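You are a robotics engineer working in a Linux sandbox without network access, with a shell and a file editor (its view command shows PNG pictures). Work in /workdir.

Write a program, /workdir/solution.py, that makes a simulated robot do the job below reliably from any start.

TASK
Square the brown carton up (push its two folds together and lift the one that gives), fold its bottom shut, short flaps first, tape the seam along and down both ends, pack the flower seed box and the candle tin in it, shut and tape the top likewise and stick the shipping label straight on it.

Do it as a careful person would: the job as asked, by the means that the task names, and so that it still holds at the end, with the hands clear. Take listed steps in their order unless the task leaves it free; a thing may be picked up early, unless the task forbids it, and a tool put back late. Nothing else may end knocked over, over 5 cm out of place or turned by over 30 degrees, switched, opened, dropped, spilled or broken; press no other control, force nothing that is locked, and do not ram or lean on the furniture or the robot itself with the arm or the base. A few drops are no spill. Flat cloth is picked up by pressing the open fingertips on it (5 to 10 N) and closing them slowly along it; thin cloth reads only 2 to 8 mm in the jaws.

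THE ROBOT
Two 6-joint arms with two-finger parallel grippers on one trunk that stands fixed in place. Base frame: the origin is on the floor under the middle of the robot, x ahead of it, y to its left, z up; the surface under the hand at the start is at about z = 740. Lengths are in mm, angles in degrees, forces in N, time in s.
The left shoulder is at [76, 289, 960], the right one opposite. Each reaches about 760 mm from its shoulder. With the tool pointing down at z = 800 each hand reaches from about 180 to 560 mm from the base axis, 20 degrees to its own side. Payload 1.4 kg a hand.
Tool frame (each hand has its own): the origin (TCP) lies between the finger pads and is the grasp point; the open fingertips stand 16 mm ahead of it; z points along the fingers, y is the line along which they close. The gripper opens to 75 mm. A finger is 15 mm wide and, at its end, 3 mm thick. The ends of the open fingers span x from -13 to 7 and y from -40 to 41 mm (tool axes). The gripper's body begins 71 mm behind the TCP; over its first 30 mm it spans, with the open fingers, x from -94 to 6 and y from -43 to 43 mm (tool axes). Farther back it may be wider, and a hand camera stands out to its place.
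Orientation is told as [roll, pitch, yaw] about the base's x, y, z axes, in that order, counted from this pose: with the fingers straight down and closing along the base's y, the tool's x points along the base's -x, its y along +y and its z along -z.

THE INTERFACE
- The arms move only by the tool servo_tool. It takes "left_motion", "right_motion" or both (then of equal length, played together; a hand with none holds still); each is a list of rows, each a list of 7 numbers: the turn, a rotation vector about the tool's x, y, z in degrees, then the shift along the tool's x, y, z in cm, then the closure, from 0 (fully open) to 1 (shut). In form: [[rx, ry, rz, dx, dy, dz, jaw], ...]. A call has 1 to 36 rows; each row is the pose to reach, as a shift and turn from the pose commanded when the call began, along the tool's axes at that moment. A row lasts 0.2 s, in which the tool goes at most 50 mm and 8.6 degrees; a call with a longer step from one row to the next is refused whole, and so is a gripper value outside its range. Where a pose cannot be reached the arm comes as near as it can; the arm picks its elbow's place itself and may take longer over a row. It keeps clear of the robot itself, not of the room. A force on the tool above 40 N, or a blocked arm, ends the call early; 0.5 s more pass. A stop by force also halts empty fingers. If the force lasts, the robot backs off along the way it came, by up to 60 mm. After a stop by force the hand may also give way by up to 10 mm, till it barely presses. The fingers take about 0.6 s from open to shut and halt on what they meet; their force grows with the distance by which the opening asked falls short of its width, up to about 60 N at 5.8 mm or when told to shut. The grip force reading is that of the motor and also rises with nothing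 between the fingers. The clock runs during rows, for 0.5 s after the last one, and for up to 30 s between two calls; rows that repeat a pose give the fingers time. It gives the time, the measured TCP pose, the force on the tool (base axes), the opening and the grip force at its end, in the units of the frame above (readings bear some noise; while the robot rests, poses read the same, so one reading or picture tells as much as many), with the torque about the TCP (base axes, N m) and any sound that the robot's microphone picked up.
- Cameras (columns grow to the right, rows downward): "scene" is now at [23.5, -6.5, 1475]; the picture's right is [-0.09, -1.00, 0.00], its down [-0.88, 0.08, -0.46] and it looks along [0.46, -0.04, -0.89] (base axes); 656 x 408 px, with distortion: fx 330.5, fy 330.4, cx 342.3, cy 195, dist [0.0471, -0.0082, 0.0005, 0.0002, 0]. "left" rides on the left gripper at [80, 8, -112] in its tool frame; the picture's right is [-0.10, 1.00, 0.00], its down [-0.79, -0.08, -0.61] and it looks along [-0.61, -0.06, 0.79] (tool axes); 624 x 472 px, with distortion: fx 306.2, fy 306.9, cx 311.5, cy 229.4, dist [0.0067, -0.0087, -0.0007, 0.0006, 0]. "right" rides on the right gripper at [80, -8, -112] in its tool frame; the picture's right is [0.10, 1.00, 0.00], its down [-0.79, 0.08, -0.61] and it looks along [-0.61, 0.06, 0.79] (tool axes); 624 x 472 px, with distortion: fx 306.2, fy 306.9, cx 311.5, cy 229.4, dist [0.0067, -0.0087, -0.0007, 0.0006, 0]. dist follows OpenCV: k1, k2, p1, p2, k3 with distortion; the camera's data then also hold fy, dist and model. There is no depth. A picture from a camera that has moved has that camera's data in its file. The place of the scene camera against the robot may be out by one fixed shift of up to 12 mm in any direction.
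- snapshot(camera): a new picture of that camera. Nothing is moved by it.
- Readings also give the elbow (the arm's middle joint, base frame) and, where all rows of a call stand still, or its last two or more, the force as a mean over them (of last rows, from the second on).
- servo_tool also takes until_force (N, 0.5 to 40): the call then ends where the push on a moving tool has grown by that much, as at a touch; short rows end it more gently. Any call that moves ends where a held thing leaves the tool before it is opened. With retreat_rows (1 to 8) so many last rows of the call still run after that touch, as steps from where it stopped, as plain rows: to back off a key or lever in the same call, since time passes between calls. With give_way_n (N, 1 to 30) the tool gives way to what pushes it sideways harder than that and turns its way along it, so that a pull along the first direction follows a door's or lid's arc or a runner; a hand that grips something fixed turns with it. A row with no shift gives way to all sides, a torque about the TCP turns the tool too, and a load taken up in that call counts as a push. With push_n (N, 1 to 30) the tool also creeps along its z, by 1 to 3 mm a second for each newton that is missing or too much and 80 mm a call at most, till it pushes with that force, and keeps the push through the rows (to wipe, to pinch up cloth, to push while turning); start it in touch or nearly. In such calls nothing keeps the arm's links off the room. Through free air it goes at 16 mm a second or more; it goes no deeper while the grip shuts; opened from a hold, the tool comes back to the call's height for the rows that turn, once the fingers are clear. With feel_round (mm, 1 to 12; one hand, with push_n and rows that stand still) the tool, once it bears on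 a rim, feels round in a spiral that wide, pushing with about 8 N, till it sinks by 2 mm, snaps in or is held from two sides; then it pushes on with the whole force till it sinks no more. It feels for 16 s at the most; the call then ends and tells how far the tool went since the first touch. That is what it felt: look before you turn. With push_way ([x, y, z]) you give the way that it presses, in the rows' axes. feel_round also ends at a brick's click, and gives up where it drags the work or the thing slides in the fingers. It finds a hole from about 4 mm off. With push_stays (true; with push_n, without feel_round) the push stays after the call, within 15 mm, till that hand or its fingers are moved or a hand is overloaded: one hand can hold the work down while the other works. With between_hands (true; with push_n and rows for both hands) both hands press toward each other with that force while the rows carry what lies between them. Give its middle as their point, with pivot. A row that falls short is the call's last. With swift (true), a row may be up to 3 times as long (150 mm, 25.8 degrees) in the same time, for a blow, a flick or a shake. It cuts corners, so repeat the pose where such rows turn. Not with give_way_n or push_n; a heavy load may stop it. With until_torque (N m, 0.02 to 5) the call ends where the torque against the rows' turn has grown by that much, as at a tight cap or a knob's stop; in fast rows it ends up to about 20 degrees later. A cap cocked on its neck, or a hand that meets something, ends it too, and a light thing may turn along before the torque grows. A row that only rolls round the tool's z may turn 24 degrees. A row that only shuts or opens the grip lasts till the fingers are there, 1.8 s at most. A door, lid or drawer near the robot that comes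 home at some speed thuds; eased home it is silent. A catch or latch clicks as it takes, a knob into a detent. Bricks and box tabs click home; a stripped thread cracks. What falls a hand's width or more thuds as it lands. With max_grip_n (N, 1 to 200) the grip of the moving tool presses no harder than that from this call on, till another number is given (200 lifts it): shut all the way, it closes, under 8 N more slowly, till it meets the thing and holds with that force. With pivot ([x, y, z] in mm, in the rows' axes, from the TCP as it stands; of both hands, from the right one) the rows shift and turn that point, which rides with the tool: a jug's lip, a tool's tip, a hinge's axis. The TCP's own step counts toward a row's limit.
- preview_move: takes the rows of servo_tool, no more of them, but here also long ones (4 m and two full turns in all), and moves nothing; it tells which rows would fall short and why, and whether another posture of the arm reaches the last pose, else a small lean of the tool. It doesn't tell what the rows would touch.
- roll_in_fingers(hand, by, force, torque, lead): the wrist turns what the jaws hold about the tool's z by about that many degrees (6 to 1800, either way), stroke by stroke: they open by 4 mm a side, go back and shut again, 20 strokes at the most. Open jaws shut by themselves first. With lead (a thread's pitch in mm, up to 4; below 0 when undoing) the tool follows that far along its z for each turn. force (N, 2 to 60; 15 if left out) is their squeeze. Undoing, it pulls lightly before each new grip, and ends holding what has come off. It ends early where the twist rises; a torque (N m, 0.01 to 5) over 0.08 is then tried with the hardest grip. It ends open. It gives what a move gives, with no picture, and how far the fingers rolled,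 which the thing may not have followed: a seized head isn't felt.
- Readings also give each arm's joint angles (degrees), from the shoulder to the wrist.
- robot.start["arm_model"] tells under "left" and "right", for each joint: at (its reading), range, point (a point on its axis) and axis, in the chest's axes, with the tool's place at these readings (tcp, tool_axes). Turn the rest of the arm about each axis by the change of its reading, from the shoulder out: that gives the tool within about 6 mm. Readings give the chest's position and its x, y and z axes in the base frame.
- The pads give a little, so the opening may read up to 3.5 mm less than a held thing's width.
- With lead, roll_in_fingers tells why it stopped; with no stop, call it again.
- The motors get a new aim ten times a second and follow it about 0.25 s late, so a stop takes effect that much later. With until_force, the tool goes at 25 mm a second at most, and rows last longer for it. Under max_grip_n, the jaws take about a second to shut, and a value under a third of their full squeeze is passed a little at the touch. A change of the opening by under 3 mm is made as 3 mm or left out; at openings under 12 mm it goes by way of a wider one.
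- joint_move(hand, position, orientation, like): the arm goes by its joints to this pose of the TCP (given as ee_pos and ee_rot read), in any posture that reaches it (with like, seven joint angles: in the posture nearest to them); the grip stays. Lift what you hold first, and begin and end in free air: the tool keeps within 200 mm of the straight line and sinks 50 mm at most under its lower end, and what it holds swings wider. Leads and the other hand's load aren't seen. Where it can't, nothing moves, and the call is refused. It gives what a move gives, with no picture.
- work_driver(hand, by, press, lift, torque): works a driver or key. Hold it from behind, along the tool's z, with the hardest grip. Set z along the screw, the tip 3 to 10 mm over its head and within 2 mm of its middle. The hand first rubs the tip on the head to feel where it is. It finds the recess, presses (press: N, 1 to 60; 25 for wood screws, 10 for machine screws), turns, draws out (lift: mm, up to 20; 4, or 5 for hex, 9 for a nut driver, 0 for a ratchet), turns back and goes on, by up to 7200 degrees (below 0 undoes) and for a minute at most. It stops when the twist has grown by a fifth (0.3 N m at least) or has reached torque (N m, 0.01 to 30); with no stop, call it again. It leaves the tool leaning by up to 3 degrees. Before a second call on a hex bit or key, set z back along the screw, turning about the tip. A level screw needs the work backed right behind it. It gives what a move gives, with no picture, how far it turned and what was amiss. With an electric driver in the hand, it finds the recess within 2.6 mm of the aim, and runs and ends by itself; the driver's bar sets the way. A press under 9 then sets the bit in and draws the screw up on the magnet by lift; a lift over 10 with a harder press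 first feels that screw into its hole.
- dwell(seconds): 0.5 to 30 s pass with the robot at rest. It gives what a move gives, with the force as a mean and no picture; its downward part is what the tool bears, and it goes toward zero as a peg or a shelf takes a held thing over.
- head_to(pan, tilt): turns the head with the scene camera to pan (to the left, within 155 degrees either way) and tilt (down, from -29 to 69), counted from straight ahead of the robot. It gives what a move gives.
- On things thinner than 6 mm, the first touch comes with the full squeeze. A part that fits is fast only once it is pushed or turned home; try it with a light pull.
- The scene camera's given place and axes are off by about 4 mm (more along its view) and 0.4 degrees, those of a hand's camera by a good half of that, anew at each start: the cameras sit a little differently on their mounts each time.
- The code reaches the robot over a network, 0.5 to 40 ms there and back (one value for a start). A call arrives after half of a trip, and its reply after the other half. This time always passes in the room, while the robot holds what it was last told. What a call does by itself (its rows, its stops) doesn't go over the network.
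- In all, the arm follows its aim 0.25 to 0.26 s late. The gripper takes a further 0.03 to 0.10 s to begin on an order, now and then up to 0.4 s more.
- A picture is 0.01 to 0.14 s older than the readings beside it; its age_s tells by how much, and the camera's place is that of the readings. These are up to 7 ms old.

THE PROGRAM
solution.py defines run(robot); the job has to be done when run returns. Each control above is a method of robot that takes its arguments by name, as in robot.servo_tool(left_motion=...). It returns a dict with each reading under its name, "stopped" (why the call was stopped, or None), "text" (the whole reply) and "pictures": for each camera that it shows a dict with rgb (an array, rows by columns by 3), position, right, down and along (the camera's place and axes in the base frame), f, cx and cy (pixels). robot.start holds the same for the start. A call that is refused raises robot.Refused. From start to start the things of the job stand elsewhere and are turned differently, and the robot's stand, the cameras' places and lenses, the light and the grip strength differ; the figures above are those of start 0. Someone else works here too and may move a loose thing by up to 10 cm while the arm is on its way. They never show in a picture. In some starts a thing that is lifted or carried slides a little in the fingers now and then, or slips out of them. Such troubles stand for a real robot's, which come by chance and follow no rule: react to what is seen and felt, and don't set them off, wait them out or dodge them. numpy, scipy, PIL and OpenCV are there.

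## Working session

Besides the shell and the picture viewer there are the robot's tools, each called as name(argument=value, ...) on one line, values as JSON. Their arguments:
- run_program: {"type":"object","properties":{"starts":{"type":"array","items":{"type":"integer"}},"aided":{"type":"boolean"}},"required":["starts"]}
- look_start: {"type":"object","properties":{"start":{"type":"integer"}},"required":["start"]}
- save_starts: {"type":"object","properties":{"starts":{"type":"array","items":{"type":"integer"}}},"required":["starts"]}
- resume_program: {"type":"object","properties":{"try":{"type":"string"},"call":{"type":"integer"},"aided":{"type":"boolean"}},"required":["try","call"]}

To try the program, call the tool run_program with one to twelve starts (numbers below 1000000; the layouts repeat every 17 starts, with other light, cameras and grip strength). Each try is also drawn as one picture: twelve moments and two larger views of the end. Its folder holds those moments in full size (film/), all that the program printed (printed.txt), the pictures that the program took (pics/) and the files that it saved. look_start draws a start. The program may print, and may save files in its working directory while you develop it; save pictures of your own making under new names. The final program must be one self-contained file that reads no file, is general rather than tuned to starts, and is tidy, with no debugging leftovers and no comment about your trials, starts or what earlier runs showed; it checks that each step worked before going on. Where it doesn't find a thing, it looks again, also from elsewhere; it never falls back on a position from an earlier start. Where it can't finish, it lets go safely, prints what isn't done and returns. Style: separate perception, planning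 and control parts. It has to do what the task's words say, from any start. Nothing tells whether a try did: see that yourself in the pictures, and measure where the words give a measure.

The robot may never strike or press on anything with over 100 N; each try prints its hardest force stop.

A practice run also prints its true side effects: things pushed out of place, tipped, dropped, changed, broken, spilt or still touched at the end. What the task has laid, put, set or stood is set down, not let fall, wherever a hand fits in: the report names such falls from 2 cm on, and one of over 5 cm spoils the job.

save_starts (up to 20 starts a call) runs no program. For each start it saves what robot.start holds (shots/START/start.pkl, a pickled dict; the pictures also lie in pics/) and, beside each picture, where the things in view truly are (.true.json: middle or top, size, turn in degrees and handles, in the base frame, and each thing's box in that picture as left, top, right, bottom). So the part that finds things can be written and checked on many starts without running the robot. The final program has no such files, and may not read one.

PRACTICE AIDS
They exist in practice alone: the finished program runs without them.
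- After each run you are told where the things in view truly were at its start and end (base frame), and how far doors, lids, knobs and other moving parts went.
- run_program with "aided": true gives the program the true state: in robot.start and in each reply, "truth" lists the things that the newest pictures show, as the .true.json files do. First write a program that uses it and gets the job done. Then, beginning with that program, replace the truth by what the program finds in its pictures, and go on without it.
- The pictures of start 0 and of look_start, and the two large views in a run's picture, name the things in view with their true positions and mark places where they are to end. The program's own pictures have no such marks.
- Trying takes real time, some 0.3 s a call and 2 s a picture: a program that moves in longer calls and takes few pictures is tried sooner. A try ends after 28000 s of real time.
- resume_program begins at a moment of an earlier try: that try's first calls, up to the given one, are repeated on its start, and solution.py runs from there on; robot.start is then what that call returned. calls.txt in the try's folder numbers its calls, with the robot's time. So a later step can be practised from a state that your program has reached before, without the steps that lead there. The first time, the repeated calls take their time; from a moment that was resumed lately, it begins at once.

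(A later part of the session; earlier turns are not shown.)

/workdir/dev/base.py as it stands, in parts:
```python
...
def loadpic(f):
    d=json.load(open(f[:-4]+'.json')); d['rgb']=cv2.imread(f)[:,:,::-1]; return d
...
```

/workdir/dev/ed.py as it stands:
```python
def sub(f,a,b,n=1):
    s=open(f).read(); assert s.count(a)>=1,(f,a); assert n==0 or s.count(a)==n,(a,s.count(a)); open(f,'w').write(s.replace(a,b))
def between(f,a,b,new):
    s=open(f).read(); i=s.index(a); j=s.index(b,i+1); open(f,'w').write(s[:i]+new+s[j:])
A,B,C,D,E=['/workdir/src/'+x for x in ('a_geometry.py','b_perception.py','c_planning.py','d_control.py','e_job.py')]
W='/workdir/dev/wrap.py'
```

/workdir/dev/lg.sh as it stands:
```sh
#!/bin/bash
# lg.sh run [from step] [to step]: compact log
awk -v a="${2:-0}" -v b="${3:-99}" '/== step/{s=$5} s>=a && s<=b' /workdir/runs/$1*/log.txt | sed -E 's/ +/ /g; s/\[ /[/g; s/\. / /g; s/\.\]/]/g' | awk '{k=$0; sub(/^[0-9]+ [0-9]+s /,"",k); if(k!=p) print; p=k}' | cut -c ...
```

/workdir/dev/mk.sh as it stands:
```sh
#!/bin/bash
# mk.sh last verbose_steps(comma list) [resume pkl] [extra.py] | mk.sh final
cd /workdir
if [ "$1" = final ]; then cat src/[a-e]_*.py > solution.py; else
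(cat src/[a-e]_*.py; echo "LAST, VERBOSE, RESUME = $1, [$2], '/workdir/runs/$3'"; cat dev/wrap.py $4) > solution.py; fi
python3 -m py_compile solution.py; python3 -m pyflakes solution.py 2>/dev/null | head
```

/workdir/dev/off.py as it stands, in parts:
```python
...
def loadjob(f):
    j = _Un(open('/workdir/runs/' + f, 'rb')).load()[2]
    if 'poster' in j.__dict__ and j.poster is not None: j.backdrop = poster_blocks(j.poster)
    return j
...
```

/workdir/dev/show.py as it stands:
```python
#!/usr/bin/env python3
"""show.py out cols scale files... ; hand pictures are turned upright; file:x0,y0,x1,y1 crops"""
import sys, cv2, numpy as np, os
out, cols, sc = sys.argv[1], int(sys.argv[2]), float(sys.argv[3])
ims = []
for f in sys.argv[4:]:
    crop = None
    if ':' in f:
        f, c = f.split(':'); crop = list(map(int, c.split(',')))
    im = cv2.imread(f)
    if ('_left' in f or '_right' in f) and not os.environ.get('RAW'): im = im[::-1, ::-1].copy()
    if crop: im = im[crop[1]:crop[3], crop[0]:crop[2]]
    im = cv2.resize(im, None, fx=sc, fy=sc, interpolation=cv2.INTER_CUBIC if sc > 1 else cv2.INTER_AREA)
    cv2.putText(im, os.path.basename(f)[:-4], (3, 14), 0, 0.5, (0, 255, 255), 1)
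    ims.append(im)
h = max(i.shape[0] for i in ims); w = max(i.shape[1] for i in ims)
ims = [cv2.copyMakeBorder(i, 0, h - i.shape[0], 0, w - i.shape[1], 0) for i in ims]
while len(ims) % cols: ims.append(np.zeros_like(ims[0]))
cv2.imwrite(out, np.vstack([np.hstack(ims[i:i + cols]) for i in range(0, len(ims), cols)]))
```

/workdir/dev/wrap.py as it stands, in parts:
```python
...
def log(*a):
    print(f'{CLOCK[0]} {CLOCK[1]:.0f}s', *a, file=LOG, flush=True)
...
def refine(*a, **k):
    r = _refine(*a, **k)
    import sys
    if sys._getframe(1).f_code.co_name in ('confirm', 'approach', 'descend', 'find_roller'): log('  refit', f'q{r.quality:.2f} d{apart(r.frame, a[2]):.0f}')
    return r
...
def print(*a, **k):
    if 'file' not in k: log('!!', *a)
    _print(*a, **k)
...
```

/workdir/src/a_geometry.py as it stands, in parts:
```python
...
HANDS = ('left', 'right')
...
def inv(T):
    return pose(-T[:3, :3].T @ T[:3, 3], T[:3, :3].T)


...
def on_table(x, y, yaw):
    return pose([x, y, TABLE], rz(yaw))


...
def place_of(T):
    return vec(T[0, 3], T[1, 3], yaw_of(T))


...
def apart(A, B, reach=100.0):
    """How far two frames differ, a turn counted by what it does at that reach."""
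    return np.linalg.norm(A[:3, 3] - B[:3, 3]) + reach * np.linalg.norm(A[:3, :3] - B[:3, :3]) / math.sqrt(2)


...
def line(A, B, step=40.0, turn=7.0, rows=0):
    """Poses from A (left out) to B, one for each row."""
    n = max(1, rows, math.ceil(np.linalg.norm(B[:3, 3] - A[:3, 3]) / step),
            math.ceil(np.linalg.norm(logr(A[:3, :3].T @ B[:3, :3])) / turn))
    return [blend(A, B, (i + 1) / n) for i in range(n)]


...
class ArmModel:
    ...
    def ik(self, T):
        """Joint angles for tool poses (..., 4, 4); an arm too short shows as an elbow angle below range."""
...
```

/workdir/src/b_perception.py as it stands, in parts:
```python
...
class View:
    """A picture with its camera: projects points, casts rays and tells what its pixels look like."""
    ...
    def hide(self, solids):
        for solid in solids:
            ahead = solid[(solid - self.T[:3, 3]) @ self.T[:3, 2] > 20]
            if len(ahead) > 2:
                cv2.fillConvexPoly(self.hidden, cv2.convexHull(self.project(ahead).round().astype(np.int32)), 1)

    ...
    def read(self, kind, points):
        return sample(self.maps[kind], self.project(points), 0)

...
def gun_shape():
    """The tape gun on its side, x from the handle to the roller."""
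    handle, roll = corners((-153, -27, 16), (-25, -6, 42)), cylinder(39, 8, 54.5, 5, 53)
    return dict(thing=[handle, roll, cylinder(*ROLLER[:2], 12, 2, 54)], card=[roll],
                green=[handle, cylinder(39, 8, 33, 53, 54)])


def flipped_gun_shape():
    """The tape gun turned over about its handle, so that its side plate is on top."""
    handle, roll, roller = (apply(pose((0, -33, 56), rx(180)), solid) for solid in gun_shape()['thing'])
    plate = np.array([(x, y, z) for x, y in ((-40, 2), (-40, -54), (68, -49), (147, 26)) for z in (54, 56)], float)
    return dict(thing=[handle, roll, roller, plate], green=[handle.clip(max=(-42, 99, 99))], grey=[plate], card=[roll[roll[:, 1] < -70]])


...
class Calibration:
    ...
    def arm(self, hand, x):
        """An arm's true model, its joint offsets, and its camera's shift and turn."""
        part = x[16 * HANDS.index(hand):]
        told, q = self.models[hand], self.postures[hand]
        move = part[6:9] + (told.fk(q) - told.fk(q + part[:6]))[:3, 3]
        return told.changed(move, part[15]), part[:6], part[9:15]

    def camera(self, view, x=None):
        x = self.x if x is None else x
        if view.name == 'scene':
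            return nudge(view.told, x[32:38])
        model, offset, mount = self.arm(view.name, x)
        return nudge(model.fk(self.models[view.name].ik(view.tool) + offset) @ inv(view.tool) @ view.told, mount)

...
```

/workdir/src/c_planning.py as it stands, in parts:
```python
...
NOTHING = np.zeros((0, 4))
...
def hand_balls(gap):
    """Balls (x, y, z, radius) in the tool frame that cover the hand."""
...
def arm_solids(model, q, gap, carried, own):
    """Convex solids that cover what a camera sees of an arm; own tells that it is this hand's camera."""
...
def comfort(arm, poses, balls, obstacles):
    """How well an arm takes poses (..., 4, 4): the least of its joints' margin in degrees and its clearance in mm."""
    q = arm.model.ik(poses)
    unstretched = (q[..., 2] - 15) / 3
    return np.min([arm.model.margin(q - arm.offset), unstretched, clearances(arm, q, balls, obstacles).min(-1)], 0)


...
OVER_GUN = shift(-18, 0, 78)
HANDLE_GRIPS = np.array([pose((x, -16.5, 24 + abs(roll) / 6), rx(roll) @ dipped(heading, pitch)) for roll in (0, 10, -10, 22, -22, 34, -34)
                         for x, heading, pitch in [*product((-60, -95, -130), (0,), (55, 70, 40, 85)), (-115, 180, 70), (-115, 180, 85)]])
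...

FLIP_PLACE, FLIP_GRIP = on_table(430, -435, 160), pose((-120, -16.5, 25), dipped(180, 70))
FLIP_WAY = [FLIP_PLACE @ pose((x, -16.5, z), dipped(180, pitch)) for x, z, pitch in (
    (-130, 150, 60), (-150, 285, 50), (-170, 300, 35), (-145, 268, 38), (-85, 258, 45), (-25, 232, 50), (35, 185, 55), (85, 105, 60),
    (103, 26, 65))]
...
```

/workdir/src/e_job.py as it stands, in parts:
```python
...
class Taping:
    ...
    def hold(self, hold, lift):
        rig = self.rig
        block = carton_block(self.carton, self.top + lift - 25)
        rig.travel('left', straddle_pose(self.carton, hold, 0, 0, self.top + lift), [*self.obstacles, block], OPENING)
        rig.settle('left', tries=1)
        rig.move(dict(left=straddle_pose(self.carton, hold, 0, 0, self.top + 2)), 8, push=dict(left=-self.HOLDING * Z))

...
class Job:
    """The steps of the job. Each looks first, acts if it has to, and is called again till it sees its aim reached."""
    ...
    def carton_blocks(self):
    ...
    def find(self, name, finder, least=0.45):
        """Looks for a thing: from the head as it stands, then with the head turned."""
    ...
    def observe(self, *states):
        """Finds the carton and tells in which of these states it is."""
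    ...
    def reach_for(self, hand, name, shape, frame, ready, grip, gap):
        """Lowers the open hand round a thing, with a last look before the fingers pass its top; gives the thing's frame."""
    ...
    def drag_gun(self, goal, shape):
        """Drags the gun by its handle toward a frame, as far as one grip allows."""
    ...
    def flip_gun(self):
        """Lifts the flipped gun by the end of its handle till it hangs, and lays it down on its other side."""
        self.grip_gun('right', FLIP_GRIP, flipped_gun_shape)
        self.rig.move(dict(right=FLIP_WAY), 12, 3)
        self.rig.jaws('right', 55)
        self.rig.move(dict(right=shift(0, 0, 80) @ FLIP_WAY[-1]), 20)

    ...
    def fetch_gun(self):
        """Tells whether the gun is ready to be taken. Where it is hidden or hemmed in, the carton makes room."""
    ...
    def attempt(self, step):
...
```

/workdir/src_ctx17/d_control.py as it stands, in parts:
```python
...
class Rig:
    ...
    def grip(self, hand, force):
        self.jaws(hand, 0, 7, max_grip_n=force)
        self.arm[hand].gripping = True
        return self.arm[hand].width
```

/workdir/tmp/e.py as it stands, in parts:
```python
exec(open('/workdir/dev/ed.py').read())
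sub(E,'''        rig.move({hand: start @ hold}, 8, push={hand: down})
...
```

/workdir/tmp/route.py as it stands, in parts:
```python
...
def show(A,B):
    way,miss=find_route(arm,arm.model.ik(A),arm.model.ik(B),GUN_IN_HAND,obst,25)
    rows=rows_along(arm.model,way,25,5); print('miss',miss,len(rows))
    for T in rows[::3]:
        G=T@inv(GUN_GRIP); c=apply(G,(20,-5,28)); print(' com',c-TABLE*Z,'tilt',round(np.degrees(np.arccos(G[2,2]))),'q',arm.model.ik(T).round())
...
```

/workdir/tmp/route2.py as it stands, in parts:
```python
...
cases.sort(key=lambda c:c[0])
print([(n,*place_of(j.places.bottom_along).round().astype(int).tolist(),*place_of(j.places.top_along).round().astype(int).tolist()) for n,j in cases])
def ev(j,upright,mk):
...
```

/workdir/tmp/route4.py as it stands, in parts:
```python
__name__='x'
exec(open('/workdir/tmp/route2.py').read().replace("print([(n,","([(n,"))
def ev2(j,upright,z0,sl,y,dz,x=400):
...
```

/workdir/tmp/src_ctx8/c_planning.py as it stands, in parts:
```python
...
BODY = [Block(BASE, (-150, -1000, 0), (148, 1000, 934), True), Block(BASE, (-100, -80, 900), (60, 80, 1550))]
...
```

```bash
cd /workdir && cat > tmp/t.py <<'E'
__name__='x'
exec(open('/workdir/tmp/route2.py').read().replace("print([(n,","([(n,"))
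for P in (on_table(412,-478,153),on_table(400,-495,150),on_table(400,-460,145),on_table(395,-465,150)):
  print([ (n,*comfort(j.rig.right,P@inv(FLIP_PLACE)@np.array([FLIP_PLACE@OVER_GUN@FLIP_GRIP,FLIP_PLACE@FLIP_GRIP,*FLIP_WAY]),hand_balls(55),[*j.tall,*j.carton_blocks(),*BODY]).round()[[0,1,-1]].tolist()) for n,j in cases if n in (0,13,16)])
E
python3 tmp/t.py
```

```text
[(0, 14.0, 20.0, 23.0), (13, 12.0, -7.0, 29.0), (16, 1.0, -13.0, 29.0)]
[(0, 15.0, 20.0, 17.0), (13, 13.0, 1.0, 24.0), (16, 13.0, 11.0, 24.0)]
[(0, 17.0, 22.0, 27.0), (13, 16.0, 6.0, 29.0), (16, 16.0, -4.0, 29.0)]
[(0, 18.0, 22.0, 12.0), (13, 16.0, 10.0, 19.0), (16, 16.0, -4.0, 19.0)]
```

```bash
cd /workdir && sed -i 's/on_table(430, -435, 160)/on_table(400, -490, 149)/' src/c_planning.py && cat > dev/x_flip.py <<'E'
_tape_end = Job.tape_end
def tape_end(self, upright):
    global flipped_gun_shape
    if not hasattr(self, 'messed'):
        self.messed = True
        self.observe(self.state); self.fetch_gun()
        def to_place():
            self.gun = self.find('tape gun', find_gun).frame
            if apart(self.gun, FLIP_PLACE) < 35: return True
            self.drag_gun(FLIP_PLACE, gun_shape)
        self.attempt(to_place)
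        keep, flipped_gun_shape = flipped_gun_shape, gun_shape
        self.flip_gun(); flipped_gun_shape = keep
        log('messed')
    if self.fetch_gun(): return True
Job.tape_end = tape_end
E
dev/mk.sh 11 "" 129_start164/state10.pkl dev/x_flip.py
```

```text
(no output)
```

resume_program(try="129_start164", call=484)

```text
start 164: the program ran to its end; ended at 958 s after 475 calls; force stops 0; side effects: none; picture: runs/132_start164/film.png
truly, at the start (base frame, mm): brown carton middle [413.0, -253.0, 742.0], turned -72.0 degrees; flower seed box middle [419.0, -30.0, 760.0], turned -161.0 degrees; brown carton inside top [371.0, -267.0, 818.0], turned -72.0 degrees; candle tin middle [368.0, 119.0, 761.0], turned -63.0 degrees; shipping label middle [528.0, 145.0, 815.0], turned -112.0 degrees; brown carton left wall middle [402.0, -220.0, 748.0], turned to 2.0 degrees (shut 90.0, open 0.0); brown carton left bottom flap middle [321.0, -247.0, 748.0], turned to 0.0 degrees (shut 90.0, open 0.0); brown carton front bottom flap middle [329.0, -281.0, 742.0], turned to 0.0 degrees (shut 90.0, open 0.0); brown carton left top flap middle [482.0, -193.0, 748.0], turned to 0.0 degrees (shut 90.0, open 0.0); brown carton front top flap middle [497.0, -225.0, 742.0], turned to 0.0 degrees (shut 90.0, open 0.0); spare tape roll middle [435.0, 305.0, 764.0], turned -90.0 degrees; brown carton back wall middle [460.0, -395.0, 751.0], turned to 178.0 degrees (shut 90.0, open 0.0); brown carton back bottom flap middle [376.0, -424.0, 751.0], turned to 0.0 degrees (shut 90.0, open 0.0); brown carton back top flap middle [545.0, -367.0, 751.0], turned to 0.0 degrees (shut 90.0, open 0.0); label feeder middle [552.0, 136.0, 777.0], turned -112.0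 degrees; spare printer roll middle [655.0, 275.0, 780.0], turned -90.0 degrees
truly, at the end (base frame, mm): brown carton middle [432.0, -60.0, 866.0], turned -179.0 degrees; flower seed box middle [340.0, 241.0, 760.0], turned 81.0 degrees; brown carton inside top [433.0, -137.0, 911.0], turned -179.0 degrees; candle tin middle [305.0, 357.0, 761.0], turned -89.0 degrees; shipping label middle [528.0, 145.0, 815.0], turned -112.0 degrees; spare tape roll middle [435.0, 305.0, 764.0], turned -90.0 degrees; brown carton back bottom flap middle [428.0, -183.0, 940.0], turned to 53.2 degrees (shut 90.0, open 0.0); brown carton right wall middle [318.0, -139.0, 866.0], turned to 87.4 degrees (shut 90.0, open 0.0); brown carton right bottom flap middle [356.0, -140.0, 914.0], turned to 88.8 degrees (shut 90.0, open 0.0); label feeder middle [552.0, 136.0, 777.0], turned -112.0 degrees; brown carton front bottom flap middle [432.0, -88.0, 943.0], turned to 47.6 degrees (shut 90.0, open 0.0); brown carton right top flap middle [318.0, -139.0, 782.0], turned to -0.1 degrees (shut 90.0, open 0.0); green tape gun middle [567.0, -592.0, 769.0], turned 5.0 degrees
truly, parts that move: brown carton left wall turns from 90 (shut) to 0 (open) degrees: 2 at the start, 2 to 2 on the way, 2 at the end; brown carton left bottom flap turns from 90 (shut) to 0 (open) degrees: 0 at the start, 0 to 0 on the way, 0 at the end; brown carton front bottom flap turns from 90 (shut) to 0 (open) degrees: 0 at the start, 0 to 47.6 on the way, 47.6 at the end; brown carton left top flap turns from 90 (shut) to 0 (open) degrees: 0 at the start, 0 to 0 on the way, 0 at the end; brown carton front top flap turns from 90 (shut) to 0 (open) degrees: 0 at the start, 0 to 0 on the way, 0 at the end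; brown carton back wall turns from 90 (shut) to 0 (open) degrees: 178 at the start, 92.6 to 178 on the way, 92.6 at the end; brown carton back bottom flap turns from 90 (shut) to 0 (open) degrees: 0 at the start, 0 to 53.2 on the way, 53.2 at the end; brown carton back top flap turns from 90 (shut) to 0 (open) degrees: 0 at the start, 0 to 1.9 on the way, 1.9 at the end
[10:484] trouble: the tape gun has been moved
trouble: the tape gun has been moved
trouble: the tape gun has been moved
trouble: the tape gun has been moved
trouble: the tape gun has been moved
trouble: the tape gun has been moved
end [959, 958.0]
```

```bash
cd /workdir && dev/lg.sh 132 | grep -v "held_up\|refit"
```

```text
484 559s == step 10 tape the bottom
485 559s find carton [427.9 -138.9 0.4] [89 79 47 54] q0.89
485 559s find tape gun [570.9 -599.5 12.5] [0] q0.70
495 568s approach right tape gun [574.3 -597.1 12.6]
509 578s grip right 21.8 17.0 0,0,1
511 580s insist 0N 3/-1,2,3
520 588s find tape gun [539.8 -584.7 37.6] [0] q0.71
532 599s approach right tape gun [585.1 -552.1 36.1]
536 601s !! trouble: the tape gun has been moved
543 609s find tape gun [539.6 -585 37.5] [0] q0.72
563 626s !! trouble: the tape gun has been moved
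570 633s find tape gun [539 -584.3 37.5] [0] q0.71
594 651s !! trouble: the tape gun has been moved
601 659s find tape gun [539.2 -584.7 37.6] [0] q0.71
628 682s approach right tape gun [592.2 -546 36.6]
634 685s !! trouble: the tape gun has been moved
641 693s find tape gun [540.1 -584.9 37.3] [0] q0.71
668 717s !! trouble: the tape gun has been moved
692 737s approach right tape gun [571.6 -564.9 35.3]
699 742s !! trouble: the tape gun has been moved
706 749s find tape gun [538.7 -584.7 40.3] [0] q0.72
716 758s approach right tape gun [542.3 -580.1 39.9]
730 768s grip right 32.4 15.6 -2,0,0
738 773s insist 1N 7/-4,1,-6
747 781s find tape gun [571.9 -603.6 9.1] [1] q0.69
757 788s approach right tape gun [574.2 -602.2 9 ]
771 799s grip right 21.8 15.4 -3,1,-2
773 801s insist 0N 3/-2,2,2
782 809s find tape gun [538.7 -588.3 36.9] [0] q0.71
792 817s approach right tape gun [541.9 -585.4 36.4]
806 827s grip right 22.2 15.2 0,-3,-3
814 833s insist 1N 4/-2,0,-4
823 841s find tape gun [569.4 -608 4.7] [1] q0.70
829 846s approach right tape gun [572.9 -605.8 4.8]
841 856s grip right 22.2 16.9 -3,2,-1
843 859s insist 0N 4/-2,3,1
852 867s find tape gun [527.7 -586.4 38.4] [0] q0.71
862 876s approach right tape gun [530.6 -583.5 38 ]
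877 888s grip right 22.2 15.8 1,-3,1
879 890s insist 0N 4/1,-4,-1
888 898s find tape gun [567.8 -597.5 4.7] [1] q0.70
896 905s approach right tape gun [570.4 -595.7 5.1]
910 915s grip right 22.2 16.5 -2,1,-1
912 918s insist 0N 4/-2,3,-1
921 926s find tape gun [523.5 -576.2 41.5] [0] q0.72
931 934s approach right tape gun [528.2 -571.7 40.9]
942 945s grip right 22.2 16.9 2,-3,0
950 951s insist 2N 6/3,-5,0
959 958s find tape gun [562.9 -596.3 5.8] [0] q0.70
959 958s !! end [959, 958.0]
```

```bash
cd /workdir && cat > tmp/dg.py <<'E'
exec(open('/workdir/dev/off.py').read())
job=loadjob('129_start164/state10.pkl'); rig=job.rig
def plan(gun,goal):
    frames = np.array([gun @ OVER_GUN, gun, *line(gun, goal, 8, 3)])
    ease = {hand: comfort(arm, frames @ HANDLE_GRIPS[:, None], hand_balls(55), [*job.tall, *job.carton_blocks(), *BODY]) for hand, arm in rig.arm.items()}
    least = {hand: np.minimum.accumulate(ease[hand].clip(max=14), 1) for hand in HANDS}
    worth = {hand: least[hand].clip(min=0).mean(1) - 20 * np.abs(HANDLE_GRIPS[:, 2, 1]) for hand in HANDS}
    hand = max(HANDS[::-1], key=lambda hand: worth[hand].max()); i = worth[hand].argmax()
    way=frames[2:][least[hand][i, 2:] > 2]
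    print(hand,divmod(i,14),len(way),len(frames)-2,place_of(way[-1]) if len(way) else None, rig.arm[hand].model.ik(way[-1]@HANDLE_GRIPS[i]).round() if len(way) else '')
    return way[-1] if len(way) else gun
g=on_table(571,-599,12)
for k in range(4): g=plan(g,FLIP_PLACE)
plan(on_table(540,-585,37.5),FLIP_PLACE)
print(len(open('/workdir/runs/132_start164/calls.txt').readlines()))
fs=sorted(glob.glob('/workdir/runs/132_start164/pics/*right.png'),key=lambda f:int(os.path.basename(f).split('_')[0])); print(fs[:9])
os.system('python3 dev/show.py tmp/a.png 3 0.66 '+' '.join(fs[3:6]))
E
python3 tmp/dg.py
```

```text
right (np.int64(0), np.int64(6)) 8 46 [ 541.3 -580.    35.8] [-50.  80.  32.  64.  40. -84.]
right (np.int64(4), np.int64(12)) 38 38 [ 400. -490.  149.] [-35.  59.  69.  32.  68.   4.]
right (np.int64(0), np.int64(12)) 1 1 [ 400. -490.  149.] [-28.  58.  69.  33.  91.   3.]
right (np.int64(0), np.int64(12)) 1 1 [ 400. -490.  149.] [-28.  58.  69.  33.  91.   3.]
right (np.int64(4), np.int64(12)) 38 38 [ 400. -490.  149.] [-35.  59.  69.  32.  68.   4.]
959
['/workdir/runs/132_start164/pics/537_right.png', '/workdir/runs/132_start164/pics/543_right.png', '/workdir/runs/132_start164/pics/567_right.png', '/workdir/runs/132_start164/pics/571_right.png', '/workdir/runs/132_start164/pics/575_right.png', '/workdir/runs/132_start164/pics/579_right.png', '/workdir/runs/132_start164/pics/596_right.png', '/workdir/runs/132_start164/pics/600_right.png', '/workdir/runs/132_start164/pics/606_right.png']
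```

View /workdir/tmp/a.png

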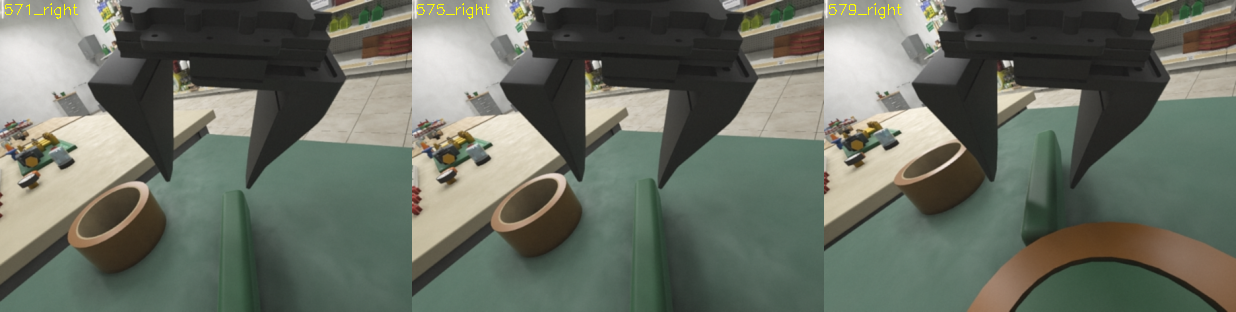

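```bash
cd /workdir && python3 - <<'E'
exec(open('dev/ed.py').read())
sub(B,'''def flipped_gun_shape():''','''def handle_shape():
    return {kind: gun_shape()[kind][:1] for kind in ('thing', 'green')}


def flipped_gun_shape():''')
sub(E,"""        rig = self.rig
        self.gun = self.reach_for(hand, 'tape gun', shape,""","""        rig, in_view = self.rig, shape if grip[0, 2] > 0 else handle_shape
        self.gun = self.reach_for(hand, 'tape gun', in_view,""")
sub('dev/x_flip.py',"""        keep, flipped_gun_shape = flipped_gun_shape, gun_shape
        self.flip_gun(); flipped_gun_shape = keep""","        self.flip_gun()")
E
cat > tmp/t.py <<'E'
exec(open('/workdir/dev/off.py').read())
job=loadjob('129_start164/state10.pkl'); j0=loadjob('129_start164/state0.pkl'); a=job.rig.right
mount=inv(j0.rig.right.reading) @ View(loadpic('/workdir/runs/129_start164/pics/000_right.png'),'right').told
for n in (567,571,575,579):
    v=View(loadpic(f'/workdir/runs/132_start164/pics/{n}_right.png'),'right'); v.tool=v.told@inv(mount); v.T=job.rig.calibration.camera(v); v.hide(arm_solids(a.model,a.told.ik(v.tool)+a.offset,55,NOTHING,True))
    print(n,[(place_of(s.frame),round(s.quality,2)) for s in (refine(v,sh,on_table(540,-585,37.5),margin=60) for sh in (handle_shape,lambda:dict(green=handle_shape()['green'])))])
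E
python3 tmp/t.py
```

```text
567 [(array([ 554.6, -573.7,   36.2]), np.float64(0.72)), (array([ 550.8, -576.2,   36.3]), np.float64(0.78))]
571 [(array([ 571.2, -561.8,   36.1]), np.float64(0.68)), (array([ 568.9, -563. ,   36.3]), np.float64(0.76))]
575 [(array([ 589.4, -551.5,   35.2]), np.float64(0.65)), (array([ 582.9, -554.2,   35.9]), np.float64(0.73))]
579 [(array([ 461.6, -468.1,  116.2]), np.float64(0.32)), (array([ 515.1, -603.6,   36.7]), np.float64(0.26))]
```

```bash
cd /workdir && cp -r src src_ctx18 && wc -l src/*.py && cat dev/mk.sh && cat dev/x_flip.py && grep -n "def " src/e_job.py
```

```text
   260 src/a_geometry.py
   632 src/b_perception.py
   607 src/c_planning.py
   254 src/d_control.py
  1068 src/e_job.py
  2821 total
#!/bin/bash
# mk.sh last verbose_steps(comma list) [resume pkl] [extra.py] | mk.sh final
cd /workdir
if [ "$1" = final ]; then cat src/[a-e]_*.py > solution.py; else
(cat src/[a-e]_*.py; echo "LAST, VERBOSE, RESUME = $1, [$2], '/workdir/runs/$3'"; cat dev/wrap.py $4) > solution.py; fi
python3 -m py_compile solution.py; python3 -m pyflakes solution.py 2>/dev/null | head
_tape_end = Job.tape_end
def tape_end(self, upright):
    global flipped_gun_shape
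    if not hasattr(self, 'messed'):
        self.messed = True
        self.observe(self.state); self.fetch_gun()
        def to_place():
            self.gun = self.find('tape gun', find_gun).frame
            if apart(self.gun, FLIP_PLACE) < 35: return True
            self.drag_gun(FLIP_PLACE, gun_shape)
        self.attempt(to_place)
        self.flip_gun()
        log('messed')
    if self.fetch_gun(): return True
Job.tape_end = tape_end
7:    def __init__(self, rig, flat, corner, style):
12:    def stop(self, u, z):
15:    def at_fold(self, z):
18:    def ready(self, z):
22:    def squeeze(self, right, force, down=(4, 0), **how):
26:    def check_caught(self, within):
30:    def push_folds(self, force):
44:    def lift(self):
56:    def bend_over(self):
73:    def __init__(self, rig, carton, upright, obstacles, laid):
78:    def roller(self):
81:    def dropped(self):
84:    def roll(self, x, z, slope, push=(0, 0, 0), rows=2):
95:    def hold(self, hold, lift):
102:    def let_go(self, hold, *way):
109:    def start(self, empty):
123:    def far_wall(self, force):
140:    def set_down(self, force):
149:    def along(self, x, end, force=5.0):
168:    def near_wall(self, slope):
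185:    def level_off(self):
191:    def begin(self):
206:    def lay(self, near_slope):
232:    def __init__(self, robot):
243:    def steps(self):
258:    def tall(self):
261:    def carton_blocks(self):
272:    def in_transit(self):
275:    def fixtures(self):
278:    def at_table(self, but=None):
282:    def go(self, hand, goal, gap=None, gentle=False):
290:    def park(self, *hands):
296:    def overview(self):
302:    def find(self, name, finder, least=0.45):
317:    def fit_carton(self, view, state):
324:    def observe(self, *states):
328:        def finder(view):
336:    def confirm(self, within=16):
346:    def approach(self, hand, name, shape, frame, ready, gap):
360:    def reach_for(self, hand, name, shape, frame, ready, grip, gap):
377:    def survey(self):
383:    def find_surroundings(self):
390:    def calibrate(self):
414:    def plan_places(self):
428:    def best_grip(self, hand, item, leans, rolls):
440:    def pick(self, hand, item, grip, gap):
450:    def release(self, hand, gap):
455:    def free_spot(self, hand, item, grip):
470:    def put_down(self, hand):
482:    def move_item(self, item):
488:    def set_aside(self, item):
495:    def pack(self, item):
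526:    def ready_to_square(self, frame):
530:    def fetch(self):
537:    def drag_flat(self, start, height):
542:        def at(frame, z):
564:    def square(self):
588:    def tip_up(self, goal, far, height):
602:    def leave_flap(self, hand):
607:    def invert(self):
618:    def leans(self):
622:    def relocate(self, place, within=22):
635:    def lead(self, place):
648:    def draw(self, hand, way):
655:    def slide(self, goal):
671:    def bend(self, fold, **roles):
695:    def fold(self, short, upright, leans):
719:    def fold_end(self, upright):
737:    def gun_stop(self):
741:    def gun_ease(self, frames):
745:    def gun_way(self):
751:    def handy_near(self, gun):
757:    def drag_gun(self, goal, shape):
777:    def flip_gun(self):
784:    def right_gun(self):
801:    def fetch_gun(self):
810:    def grip_gun(self, hand, grip, shape):
817:    def take_gun(self):
830:    def set_gun_down(self, frame):
839:    def carry_gun(self, way):
847:    def put_gun_back(self):
853:    def stow_gun(self):
862:    def placed_for_tape(self, upright):
869:    def tape_end(self, upright):
895:    def tumble(self):
912:    def turn_over(self):
930:    def room_for_label(self):
934:        def worth(aside):
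942:    def take_label(self):
968:    def label_gone(self, hand):
972:    def dab(self, hand, label, meanwhile=lambda: None):
987:    def lay_label(self):
994:        def let_go():
1007:    def label(self):
1025:    def withdraw(self):
1041:    def attempt(self, step):
1061:def run(robot):
```

```bash
cd /workdir && sed -n 70,430p src/e_job.py
```

```text
    """One strip of tape: up the far wall, along the seam and down the near wall, the left hand holding the flaps."""
    HOLDING = 13.0

    def __init__(self, rig, carton, upright, obstacles, laid):
        self.rig, self.carton, self.obstacles = rig, carton, obstacles
        self.top, self.grip, self.bias = SHUT_TOP[upright], GUN_GRIP, np.zeros(3)
        self.stuck_at = LONG / 2 - laid

    def roller(self):
        return apply(inv(self.carton) @ self.rig.right.pose, self.rig.right.point)

    def dropped(self):
        return self.roller()[2] < self.top - 12

    def roll(self, x, z, slope, push=(0, 0, 0), rows=2):
        """Moves the roller, z counted from the top, and steers it back to the seam; gives the sounds heard."""
        rig, heard = self.rig, len(self.rig.sounds)
        goals = dict(right=gun_pose(self.carton, self.grip, x + self.bias[0], self.top + z + self.bias[2], slope, self.bias[1]))
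        if rig.left.push.any():
            goals['left'] = rig.left.goal
        pushes = dict(right=vec(*push), left=vec(-0.7 * push[0], 0, -self.HOLDING))
        rig.move(goals, 10, 4, rows, push={hand: self.carton[:3, :3] @ force for hand, force in pushes.items()})
        self.bias[1] = np.clip(self.bias[1] - 0.7 * self.roller()[1], -25, 25)
        return rig.sounds[heard:]

    def hold(self, hold, lift):
        rig = self.rig
        block = carton_block(self.carton, self.top + lift - 25)
        rig.travel('left', straddle_pose(self.carton, hold, 0, 0, self.top + lift), [*self.obstacles, block], OPENING)
        rig.settle('left', tries=1)
        rig.move(dict(left=straddle_pose(self.carton, hold, 0, 0, self.top + 2)), 8, push=dict(left=-self.HOLDING * Z))

    def let_go(self, hold, *way):
        rig = self.rig
        rig.move(dict(left=shift(0, 0, 6) @ rig.left.goal), rows=4, push=dict(left=0 * Z))
        rig.move(dict(left=[straddle_pose(self.carton, hold, x, y, self.top + z) for x, y, z in way]), 20)
        if rig.held_up('left', 40):
            raise Trouble('the left hand does not get clear')

    def start(self, empty):
        """Brings the roller over the far end and sees where it truly is, as the gun sags and slides in the fingers."""
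        rig = self.rig
        block = carton_block(self.carton, self.top + 50)
        rig.travel('right', gun_pose(self.carton, self.grip, 150, self.top + 25, 62), [*self.obstacles, block], gentle=True)
        rig.settle('right')
        view = rig.look(with_loads=True)
        gun = rig.right.pose @ inv(self.grip)
        off = find_roller(view, empty, gun)
        if off is None:
            raise Trouble('the tape gun does not sit well in the hand')
        self.grip = slid_grip(self.grip, off @ gun[:3, 2])
        rig.right.point = apply(inv(self.grip), ROLLER)

    def far_wall(self, force):
        """Presses the tape's end on the far wall and rolls up; tells whether tape was heard to come off."""
        self.rig.move(dict(right=gun_pose(self.carton, self.grip, 142 + self.bias[0], self.top - 50, FAR_SLOPE)), 15)
        self.rig.settle('right')
        heard = self.roll(133, -60, DEEP_SLOPE - 2) + self.roll(123, -64, DEEP_SLOPE, rows=3)
        self.bias[2] = np.clip(self.top - 64 - self.roller()[2], -8, 4)
        heard += self.roll(125, -64, DEEP_SLOPE, (-force, 0, 0), 4)
        wall = []
        for z in (-60, -55, -48, -41, -34, -27, -21, -15, -10, -5, 0):
            sounds = self.roll(125, z, np.interp(z, (-45, -12), (DEEP_SLOPE, FAR_SLOPE)), (-force, 0, 0))
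            heard += sounds
            wall.append(self.roller()[0])
            if self.roller()[2] > self.top - (30 if 'rip' in sounds else 15):
                break
        self.bias[[0, 2]] = np.clip(np.median(wall) - 122, -20, 12), 0
        return 'rip' in heard + self.roll(127, -10, FAR_SLOPE, rows=4) + self.roll(127, 16, FAR_SLOPE)

    def set_down(self, force):
        """Sets the roller on the top, a little before the tape's end."""
        x = self.stuck_at = float(np.clip(self.stuck_at + 12, -76, 102))
        self.roll(x, 16, top_slope(x))
        self.roll(x, 9, top_slope(x))
        self.roll(x, 9, top_slope(x), (0, 0, -force), 4)
        self.bias[2] = np.clip(self.roller()[2] - self.top - 7.5, -6, 6)
        return x

    def along(self, x, end, force=5.0):
        """Rolls along the top; where no tape is heard to come off for a while, it goes back and presses harder."""
        while x > end:
            x = max(x - 12, end)
            heard = self.roll(x, 9, top_slope(x), (-1, 0, -force))
            if self.dropped():
                if x < -80:
                    break
                raise Trouble('the roller has slipped off the carton')
            if 'rip' in heard:
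                self.stuck_at = x
            elif self.stuck_at - x > 45:
                force += 2
                if force > 11:
                    raise Trouble('the tape does not come off the roll')
                self.roll(x, 18, top_slope(x), rows=3)
                x = self.set_down(force)
        return x

    def near_wall(self, slope):
        """Rolls down the near wall and tilts the gun till its blade cuts the tape."""
        if not self.dropped():
            self.bias[2] = np.clip(self.roller()[2] - self.top - 7.5, -8, 8)
            self.roll(-96, 16, slope, rows=4)
            self.roll(-133, 16, slope)
        self.roll(-133, -17, slope)
        self.roll(-120, -17, slope)
        heard = self.roll(-123, -18, slope, (4.5, 0, 0), 4)
        for z, tilt in [(z, 0) for z in (-26, -35, -44, -53, -60)] + [(-60, tilt) for tilt in range(4, 25, 4)]:
            heard += self.roll(-123, z, slope + tilt, (4.5, 0, 0))
            if 'snap' in heard and (z < -40 or heard.count('rip') > 2):
                break
        slope = np.clip(slope + tilt, NEAR_SLOPE + 8, 60)
        self.roll(-140, z + 5, slope, rows=4)
        self.rig.move(dict(right=gun_pose(self.carton, self.grip, -150 + self.bias[0], self.top + 35, slope)), 20)

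    def level_off(self):
        """Turns the gun level about its roller as it leaves the carton."""
        roller = inv(self.grip) @ shift(*ROLLER)
        beside = on_table(400, self.carton[1, 3] - 200, 0) @ shift(*ROLLER + (self.top + 25) * Z)
        self.rig.play(dict(right=[T @ inv(roller) for T in line(self.rig.right.goal @ roller, beside, 25, 5)]))

    def begin(self):
        """Lays the strip up to the left hand; again and harder till it is long enough to hold the flaps."""
        stuck = self.stuck_at < 100
        for force in (4.5, 6, 7.5):
            if self.stuck_at >= 100:
                stuck |= self.far_wall(force)
            if stuck:
                x = self.along(self.set_down(force + 0.5), 58, force + 0.5)
                if self.stuck_at < 80:
                    return x
                self.roll(x, 20, top_slope(x), rows=3)
            self.bias[2] = 0
            self.roll(142, 20, FAR_SLOPE)
        raise Trouble('the tape does not stick')

    def lay(self, near_slope):
        """Lays the strip, or what is missing of it."""
        if self.stuck_at > 44:
            self.hold(FIRST_HOLD, 75)
            x = self.begin()
            self.let_go(FIRST_HOLD, (-6, 30, 21), (-6, 60, 35), (10, 150, 80))
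        else:
            x = self.set_down(5)
        x = self.along(x, -76)
        heard = len(self.rig.sounds)
        self.hold(SECOND_HOLD, 35)
        x = self.along(x, -88)
        if 'rip' not in self.rig.sounds[heard:] and not self.dropped():
            self.along(x, -97)
        self.near_wall(near_slope)
        self.let_go(SECOND_HOLD, (-28, 100, 70))
        self.level_off()


class Job:
    """The steps of the job. Each looks first, acts if it has to, and is called again till it sees its aim reached."""
    HEAD = (-14, 54)
    STATES = dict(ajar=(lying_shape, (35,), (15,), 150), lying=(lying_shape, (85,), (10,), 160),
                  inverted=(standing_shape(False), None, (3, 10, 10, 10), 256), tumbled=(tumbled_shape, (), (), 230),
                  upright=(standing_shape(True), None, (3, 10, 10, 10), 182))

    def __init__(self, robot):
        self.rig = Rig(robot)
        self.items = make_items()
        self.backdrop, self.left_edge = [], self.rig.left.told.foot[1] + 30
        self.feeder = self.gun = self.gun_home = self.table = self.places = self.view = None
        self.state, self.carton, self.clutter = 'flat', None, []
        self.flaps, self.short_leans = (0, 0, 0), (0, 0)
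        self.holding, self.rest = {}, dict(PARK)
        self.label_hand, self.label_pressed, self.gun_stowed = None, False, True
        self.squarings = self.strips = self.nudges = self.drags = 0

    def steps(self):
        box, tin = self.items
        return [('look over the table', self.survey), ('calibrate', self.calibrate), ('plan the places', self.plan_places),
                (f'set the {box.name} aside', lambda: self.set_aside(box)), (f'set the {tin.name} aside', lambda: self.set_aside(tin)),
                ('bring the carton within reach', self.fetch), ('calibrate at the work place', self.calibrate),
                ('square the carton up', self.square), ('stand it bottom up', self.invert),
                ('fold the bottom shut', lambda: self.fold_end(False)), ('tape the bottom', lambda: self.tape_end(False)),
                ('turn the carton over', self.turn_over),
                (f'pack the {box.name}', lambda: self.pack(box)), (f'pack the {tin.name}', lambda: self.pack(tin)),
                ('fold the top shut', lambda: self.fold_end(True)), ('tape the top', lambda: self.tape_end(True)),
                ('stick the label on', self.label)]

    # What is in the way, and looking.

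    @property
    def tall(self):
        return [*self.backdrop, wall_block(self.left_edge)]

    def carton_blocks(self):
        if self.carton is None:
            return []
        if self.state == 'flat':
            return [Block(self.carton.frame, (-112, -127, 0), (262, 127, 12))]
        height = self.STATES[self.state][3]
        sides = dict(ajar=(-250, 115), lying=(-115, 115), tumbled=(-80, 80)).get(self.state)
        if sides:
            return [Block(self.carton.frame, (-128, sides[0], 0), (128, sides[1], height))]
        return [carton_block(self.carton.frame, height - 76 * (1 - sincos(min(self.flaps))[1]))]

    def in_transit(self):
        return [LOW_THINGS, *self.tall, *self.carton_blocks()]

    def fixtures(self):
        return [*self.tall, *feeder_blocks(self.feeder), *gun_blocks(self.gun), *self.clutter, *BODY]

    def at_table(self, but=None):
        loose = [item.block() for item in self.items if item is not but and not item.packed]
        return [*self.fixtures(), *loose]

    def go(self, hand, goal, gap=None, gentle=False):
        """Travels to a pose; the other arm makes way if it has to."""
        try:
            self.rig.travel(hand, goal, self.in_transit(), gap, gentle)
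        except OutOfReach:
            self.park(OTHER[hand])
            self.rig.travel(hand, goal, self.in_transit(), gap, gentle)

    def park(self, *hands):
        for hand in sorted(hands or HANDS, key=lambda hand: -self.rig.arm[hand].goal[2, 3]):
            if apart(self.rig.arm[hand].goal, self.rest[hand]) > 40:
                self.view = None
                self.rig.travel(hand, self.rest[hand], self.in_transit(), gentle=self.rig.arm[hand].gripping)

    def overview(self):
        self.park()
        if self.view is None:
            self.view = self.rig.look()
        return self.view

    def find(self, name, finder, least=0.45):
        """Looks for a thing: from the head as it stands, then with the head turned."""
        seen = finder(self.overview())
        if seen.quality < least:
            for head in (self.HEAD, (12, 56), (-35, 52), (-10, 66)):
                self.rig.robot.head_to(pan=head[0], tilt=head[1])
                seen = finder(self.rig.look())
                if seen.quality >= least:
                    break
            self.rig.robot.head_to(pan=self.HEAD[0], tilt=self.HEAD[1])
            self.view = None
        if seen.quality < least:
            raise NotSeen(f'the {name} is not to be seen')
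        return seen

    def fit_carton(self, view, state):
        if state == 'flat':
            return find_flat_carton(view)
        shape, extra, spread, _ = self.STATES[state]
        yaws, extra = (range(-120, 60, 12), (90, *self.flaps)) if extra is None else (range(-48, 49, 12), extra)
        return find_carton(view, shape, self.carton.frame, yaws, extra, spread)

    def observe(self, *states):
        """Finds the carton and tells in which of these states it is."""
        fits = {}

        def finder(view):
            fits.update({state: self.fit_carton(view, state) for state in states})
            return fits[max(states, key=lambda state: fits[state].pixels * (1.01 if state == self.state else 1))]

        self.carton = self.find('carton', finder)
        self.state = next(state for state in states if fits[state] is self.carton)
        return self.state

    def confirm(self, within=16):
        """With the hands about to touch the carton, checks that it still is where it was seen."""
        seen, view = self.carton, self.rig.look()
        shape = flat_shape if self.state == 'flat' else lambda: self.STATES[self.state][0](*seen.extra)
        if Match(view, shape, seen.frame, 40).share_seen(shape(), seen.frame) < 0.4:
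            return
        now = refine(view, shape, seen.frame)
        if now.quality < 0.3 or apart(now.frame, seen.frame) > within:
            raise Trouble('the carton has been moved')

    def approach(self, hand, name, shape, frame, ready, gap):
        """Goes to a pose in a thing's frame and looks at the thing from there; gives the thing's frame."""
        for _ in range(3):
            self.go(hand, frame @ ready, gap)
            self.rig.settle(hand)
            seen = refine(self.rig.look(hand), shape, frame, margin=60)
            if seen.quality < 0.4 or apart(seen.frame, frame, 0) > 35:
                break
            found = pose(seen.frame[:3, 3], frame[:3, :3]) if shape is tin_shape else seen.frame
            if apart(found, frame) < 18:
                return found
            frame = found
        raise Trouble(f'the {name} has been moved')

    def reach_for(self, hand, name, shape, frame, ready, grip, gap):
        """Lowers the open hand round a thing, with a last look before the fingers pass its top; gives the thing's frame."""
        rig, frame = self.rig, self.approach(hand, name, shape, frame, ready, gap)
        way = [frame @ blend(grip, ready, height / (ready[2, 3] - grip[2, 3])) for height in (34, 11, 0)]
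        rig.move({hand: way[0]}, 15)
        rig.settle(hand, tries=1)
        seen = refine(rig.look(hand), shape, frame)
        if seen.quality < 0.35 or apart(seen.frame @ grip, frame @ grip, 0) > 12:
            raise Trouble(f'the {name} has been moved')
        for goal in way[1:]:
            rig.move({hand: goal}, 10)
            if rig.arm[hand].lag[2] < -9:
                raise Trouble(f'the {hand} hand has come down on something')
        return frame

    # Getting ready.

    def survey(self):
        self.rig.robot.head_to(pan=self.HEAD[0], tilt=self.HEAD[1])
        self.observe('flat')
        self.find_surroundings()
        return True

    def find_surroundings(self):
        with suppress(Trouble):
            self.backdrop = poster_blocks(self.find('poster', find_poster, 0.35).frame)
        self.left_edge = max(self.left_edge, find_left_edge(self.overview()))
        rolls = (find_spare_roll(self.overview()), 55, 0.4), (find_printer_roll(self.overview()), 85, 0.6)
        self.clutter = [block for roll, height, least in rolls if roll.quality > least for block in roll_blocks(roll.frame, height)]

    def calibrate(self):
        rig = self.rig
        self.observe('flat')
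        before, views = self.carton.frame, []
        for hand in HANDS:
            for goal in viewing_poses(rig.arm[hand], apply(before, (75, 0, 10)), [*self.in_transit(), *BODY], 5):
                try:
                    rig.travel(hand, goal, self.in_transit(), OPENING)
                except OutOfReach:
                    continue
                views.append(rig.look(hand))
            self.park()
        self.observe('flat')
        if apart(self.carton.frame, before) > 4:
            raise Trouble('the carton has been moved')
        calibration, agreeing = rig.calibration.extended([self.overview(), *views], before)
        if min(agreeing.count(hand) for hand in HANDS) < 3:
            raise Trouble('the pictures of the carton do not agree')
        rig.calibration = calibration
        for arm in rig.arm.values():
            arm.calibrate(calibration)
        self.view.T = calibration.camera(self.view)
        return True

    def plan_places(self):
        self.observe('flat')
        self.feeder = self.find('shipping label', find_feeder, 0.6).frame
        self.gun = self.find('tape gun', find_gun).frame
        for item in self.items:
            item.frame = self.find(item.name, item.find).frame
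        self.find_surroundings()
        loose = [apply(item.frame, item.shape()['thing'][0]) for item in self.items]
        self.table = TableMap(self.overview(), [apply(self.carton.frame, flat_shape()['card'][0]), *loose], feeder_blocks(self.feeder)[1])
        self.places = Places(self.rig.arm, self.table, self.fixtures(), self.items)
        return True

    # The two things to be packed.

    def best_grip(self, hand, item, leans, rolls):
        """The best grip with the opening of the jaws for it, and its comfort."""
        grips = item.grips(leans, rolls)
```

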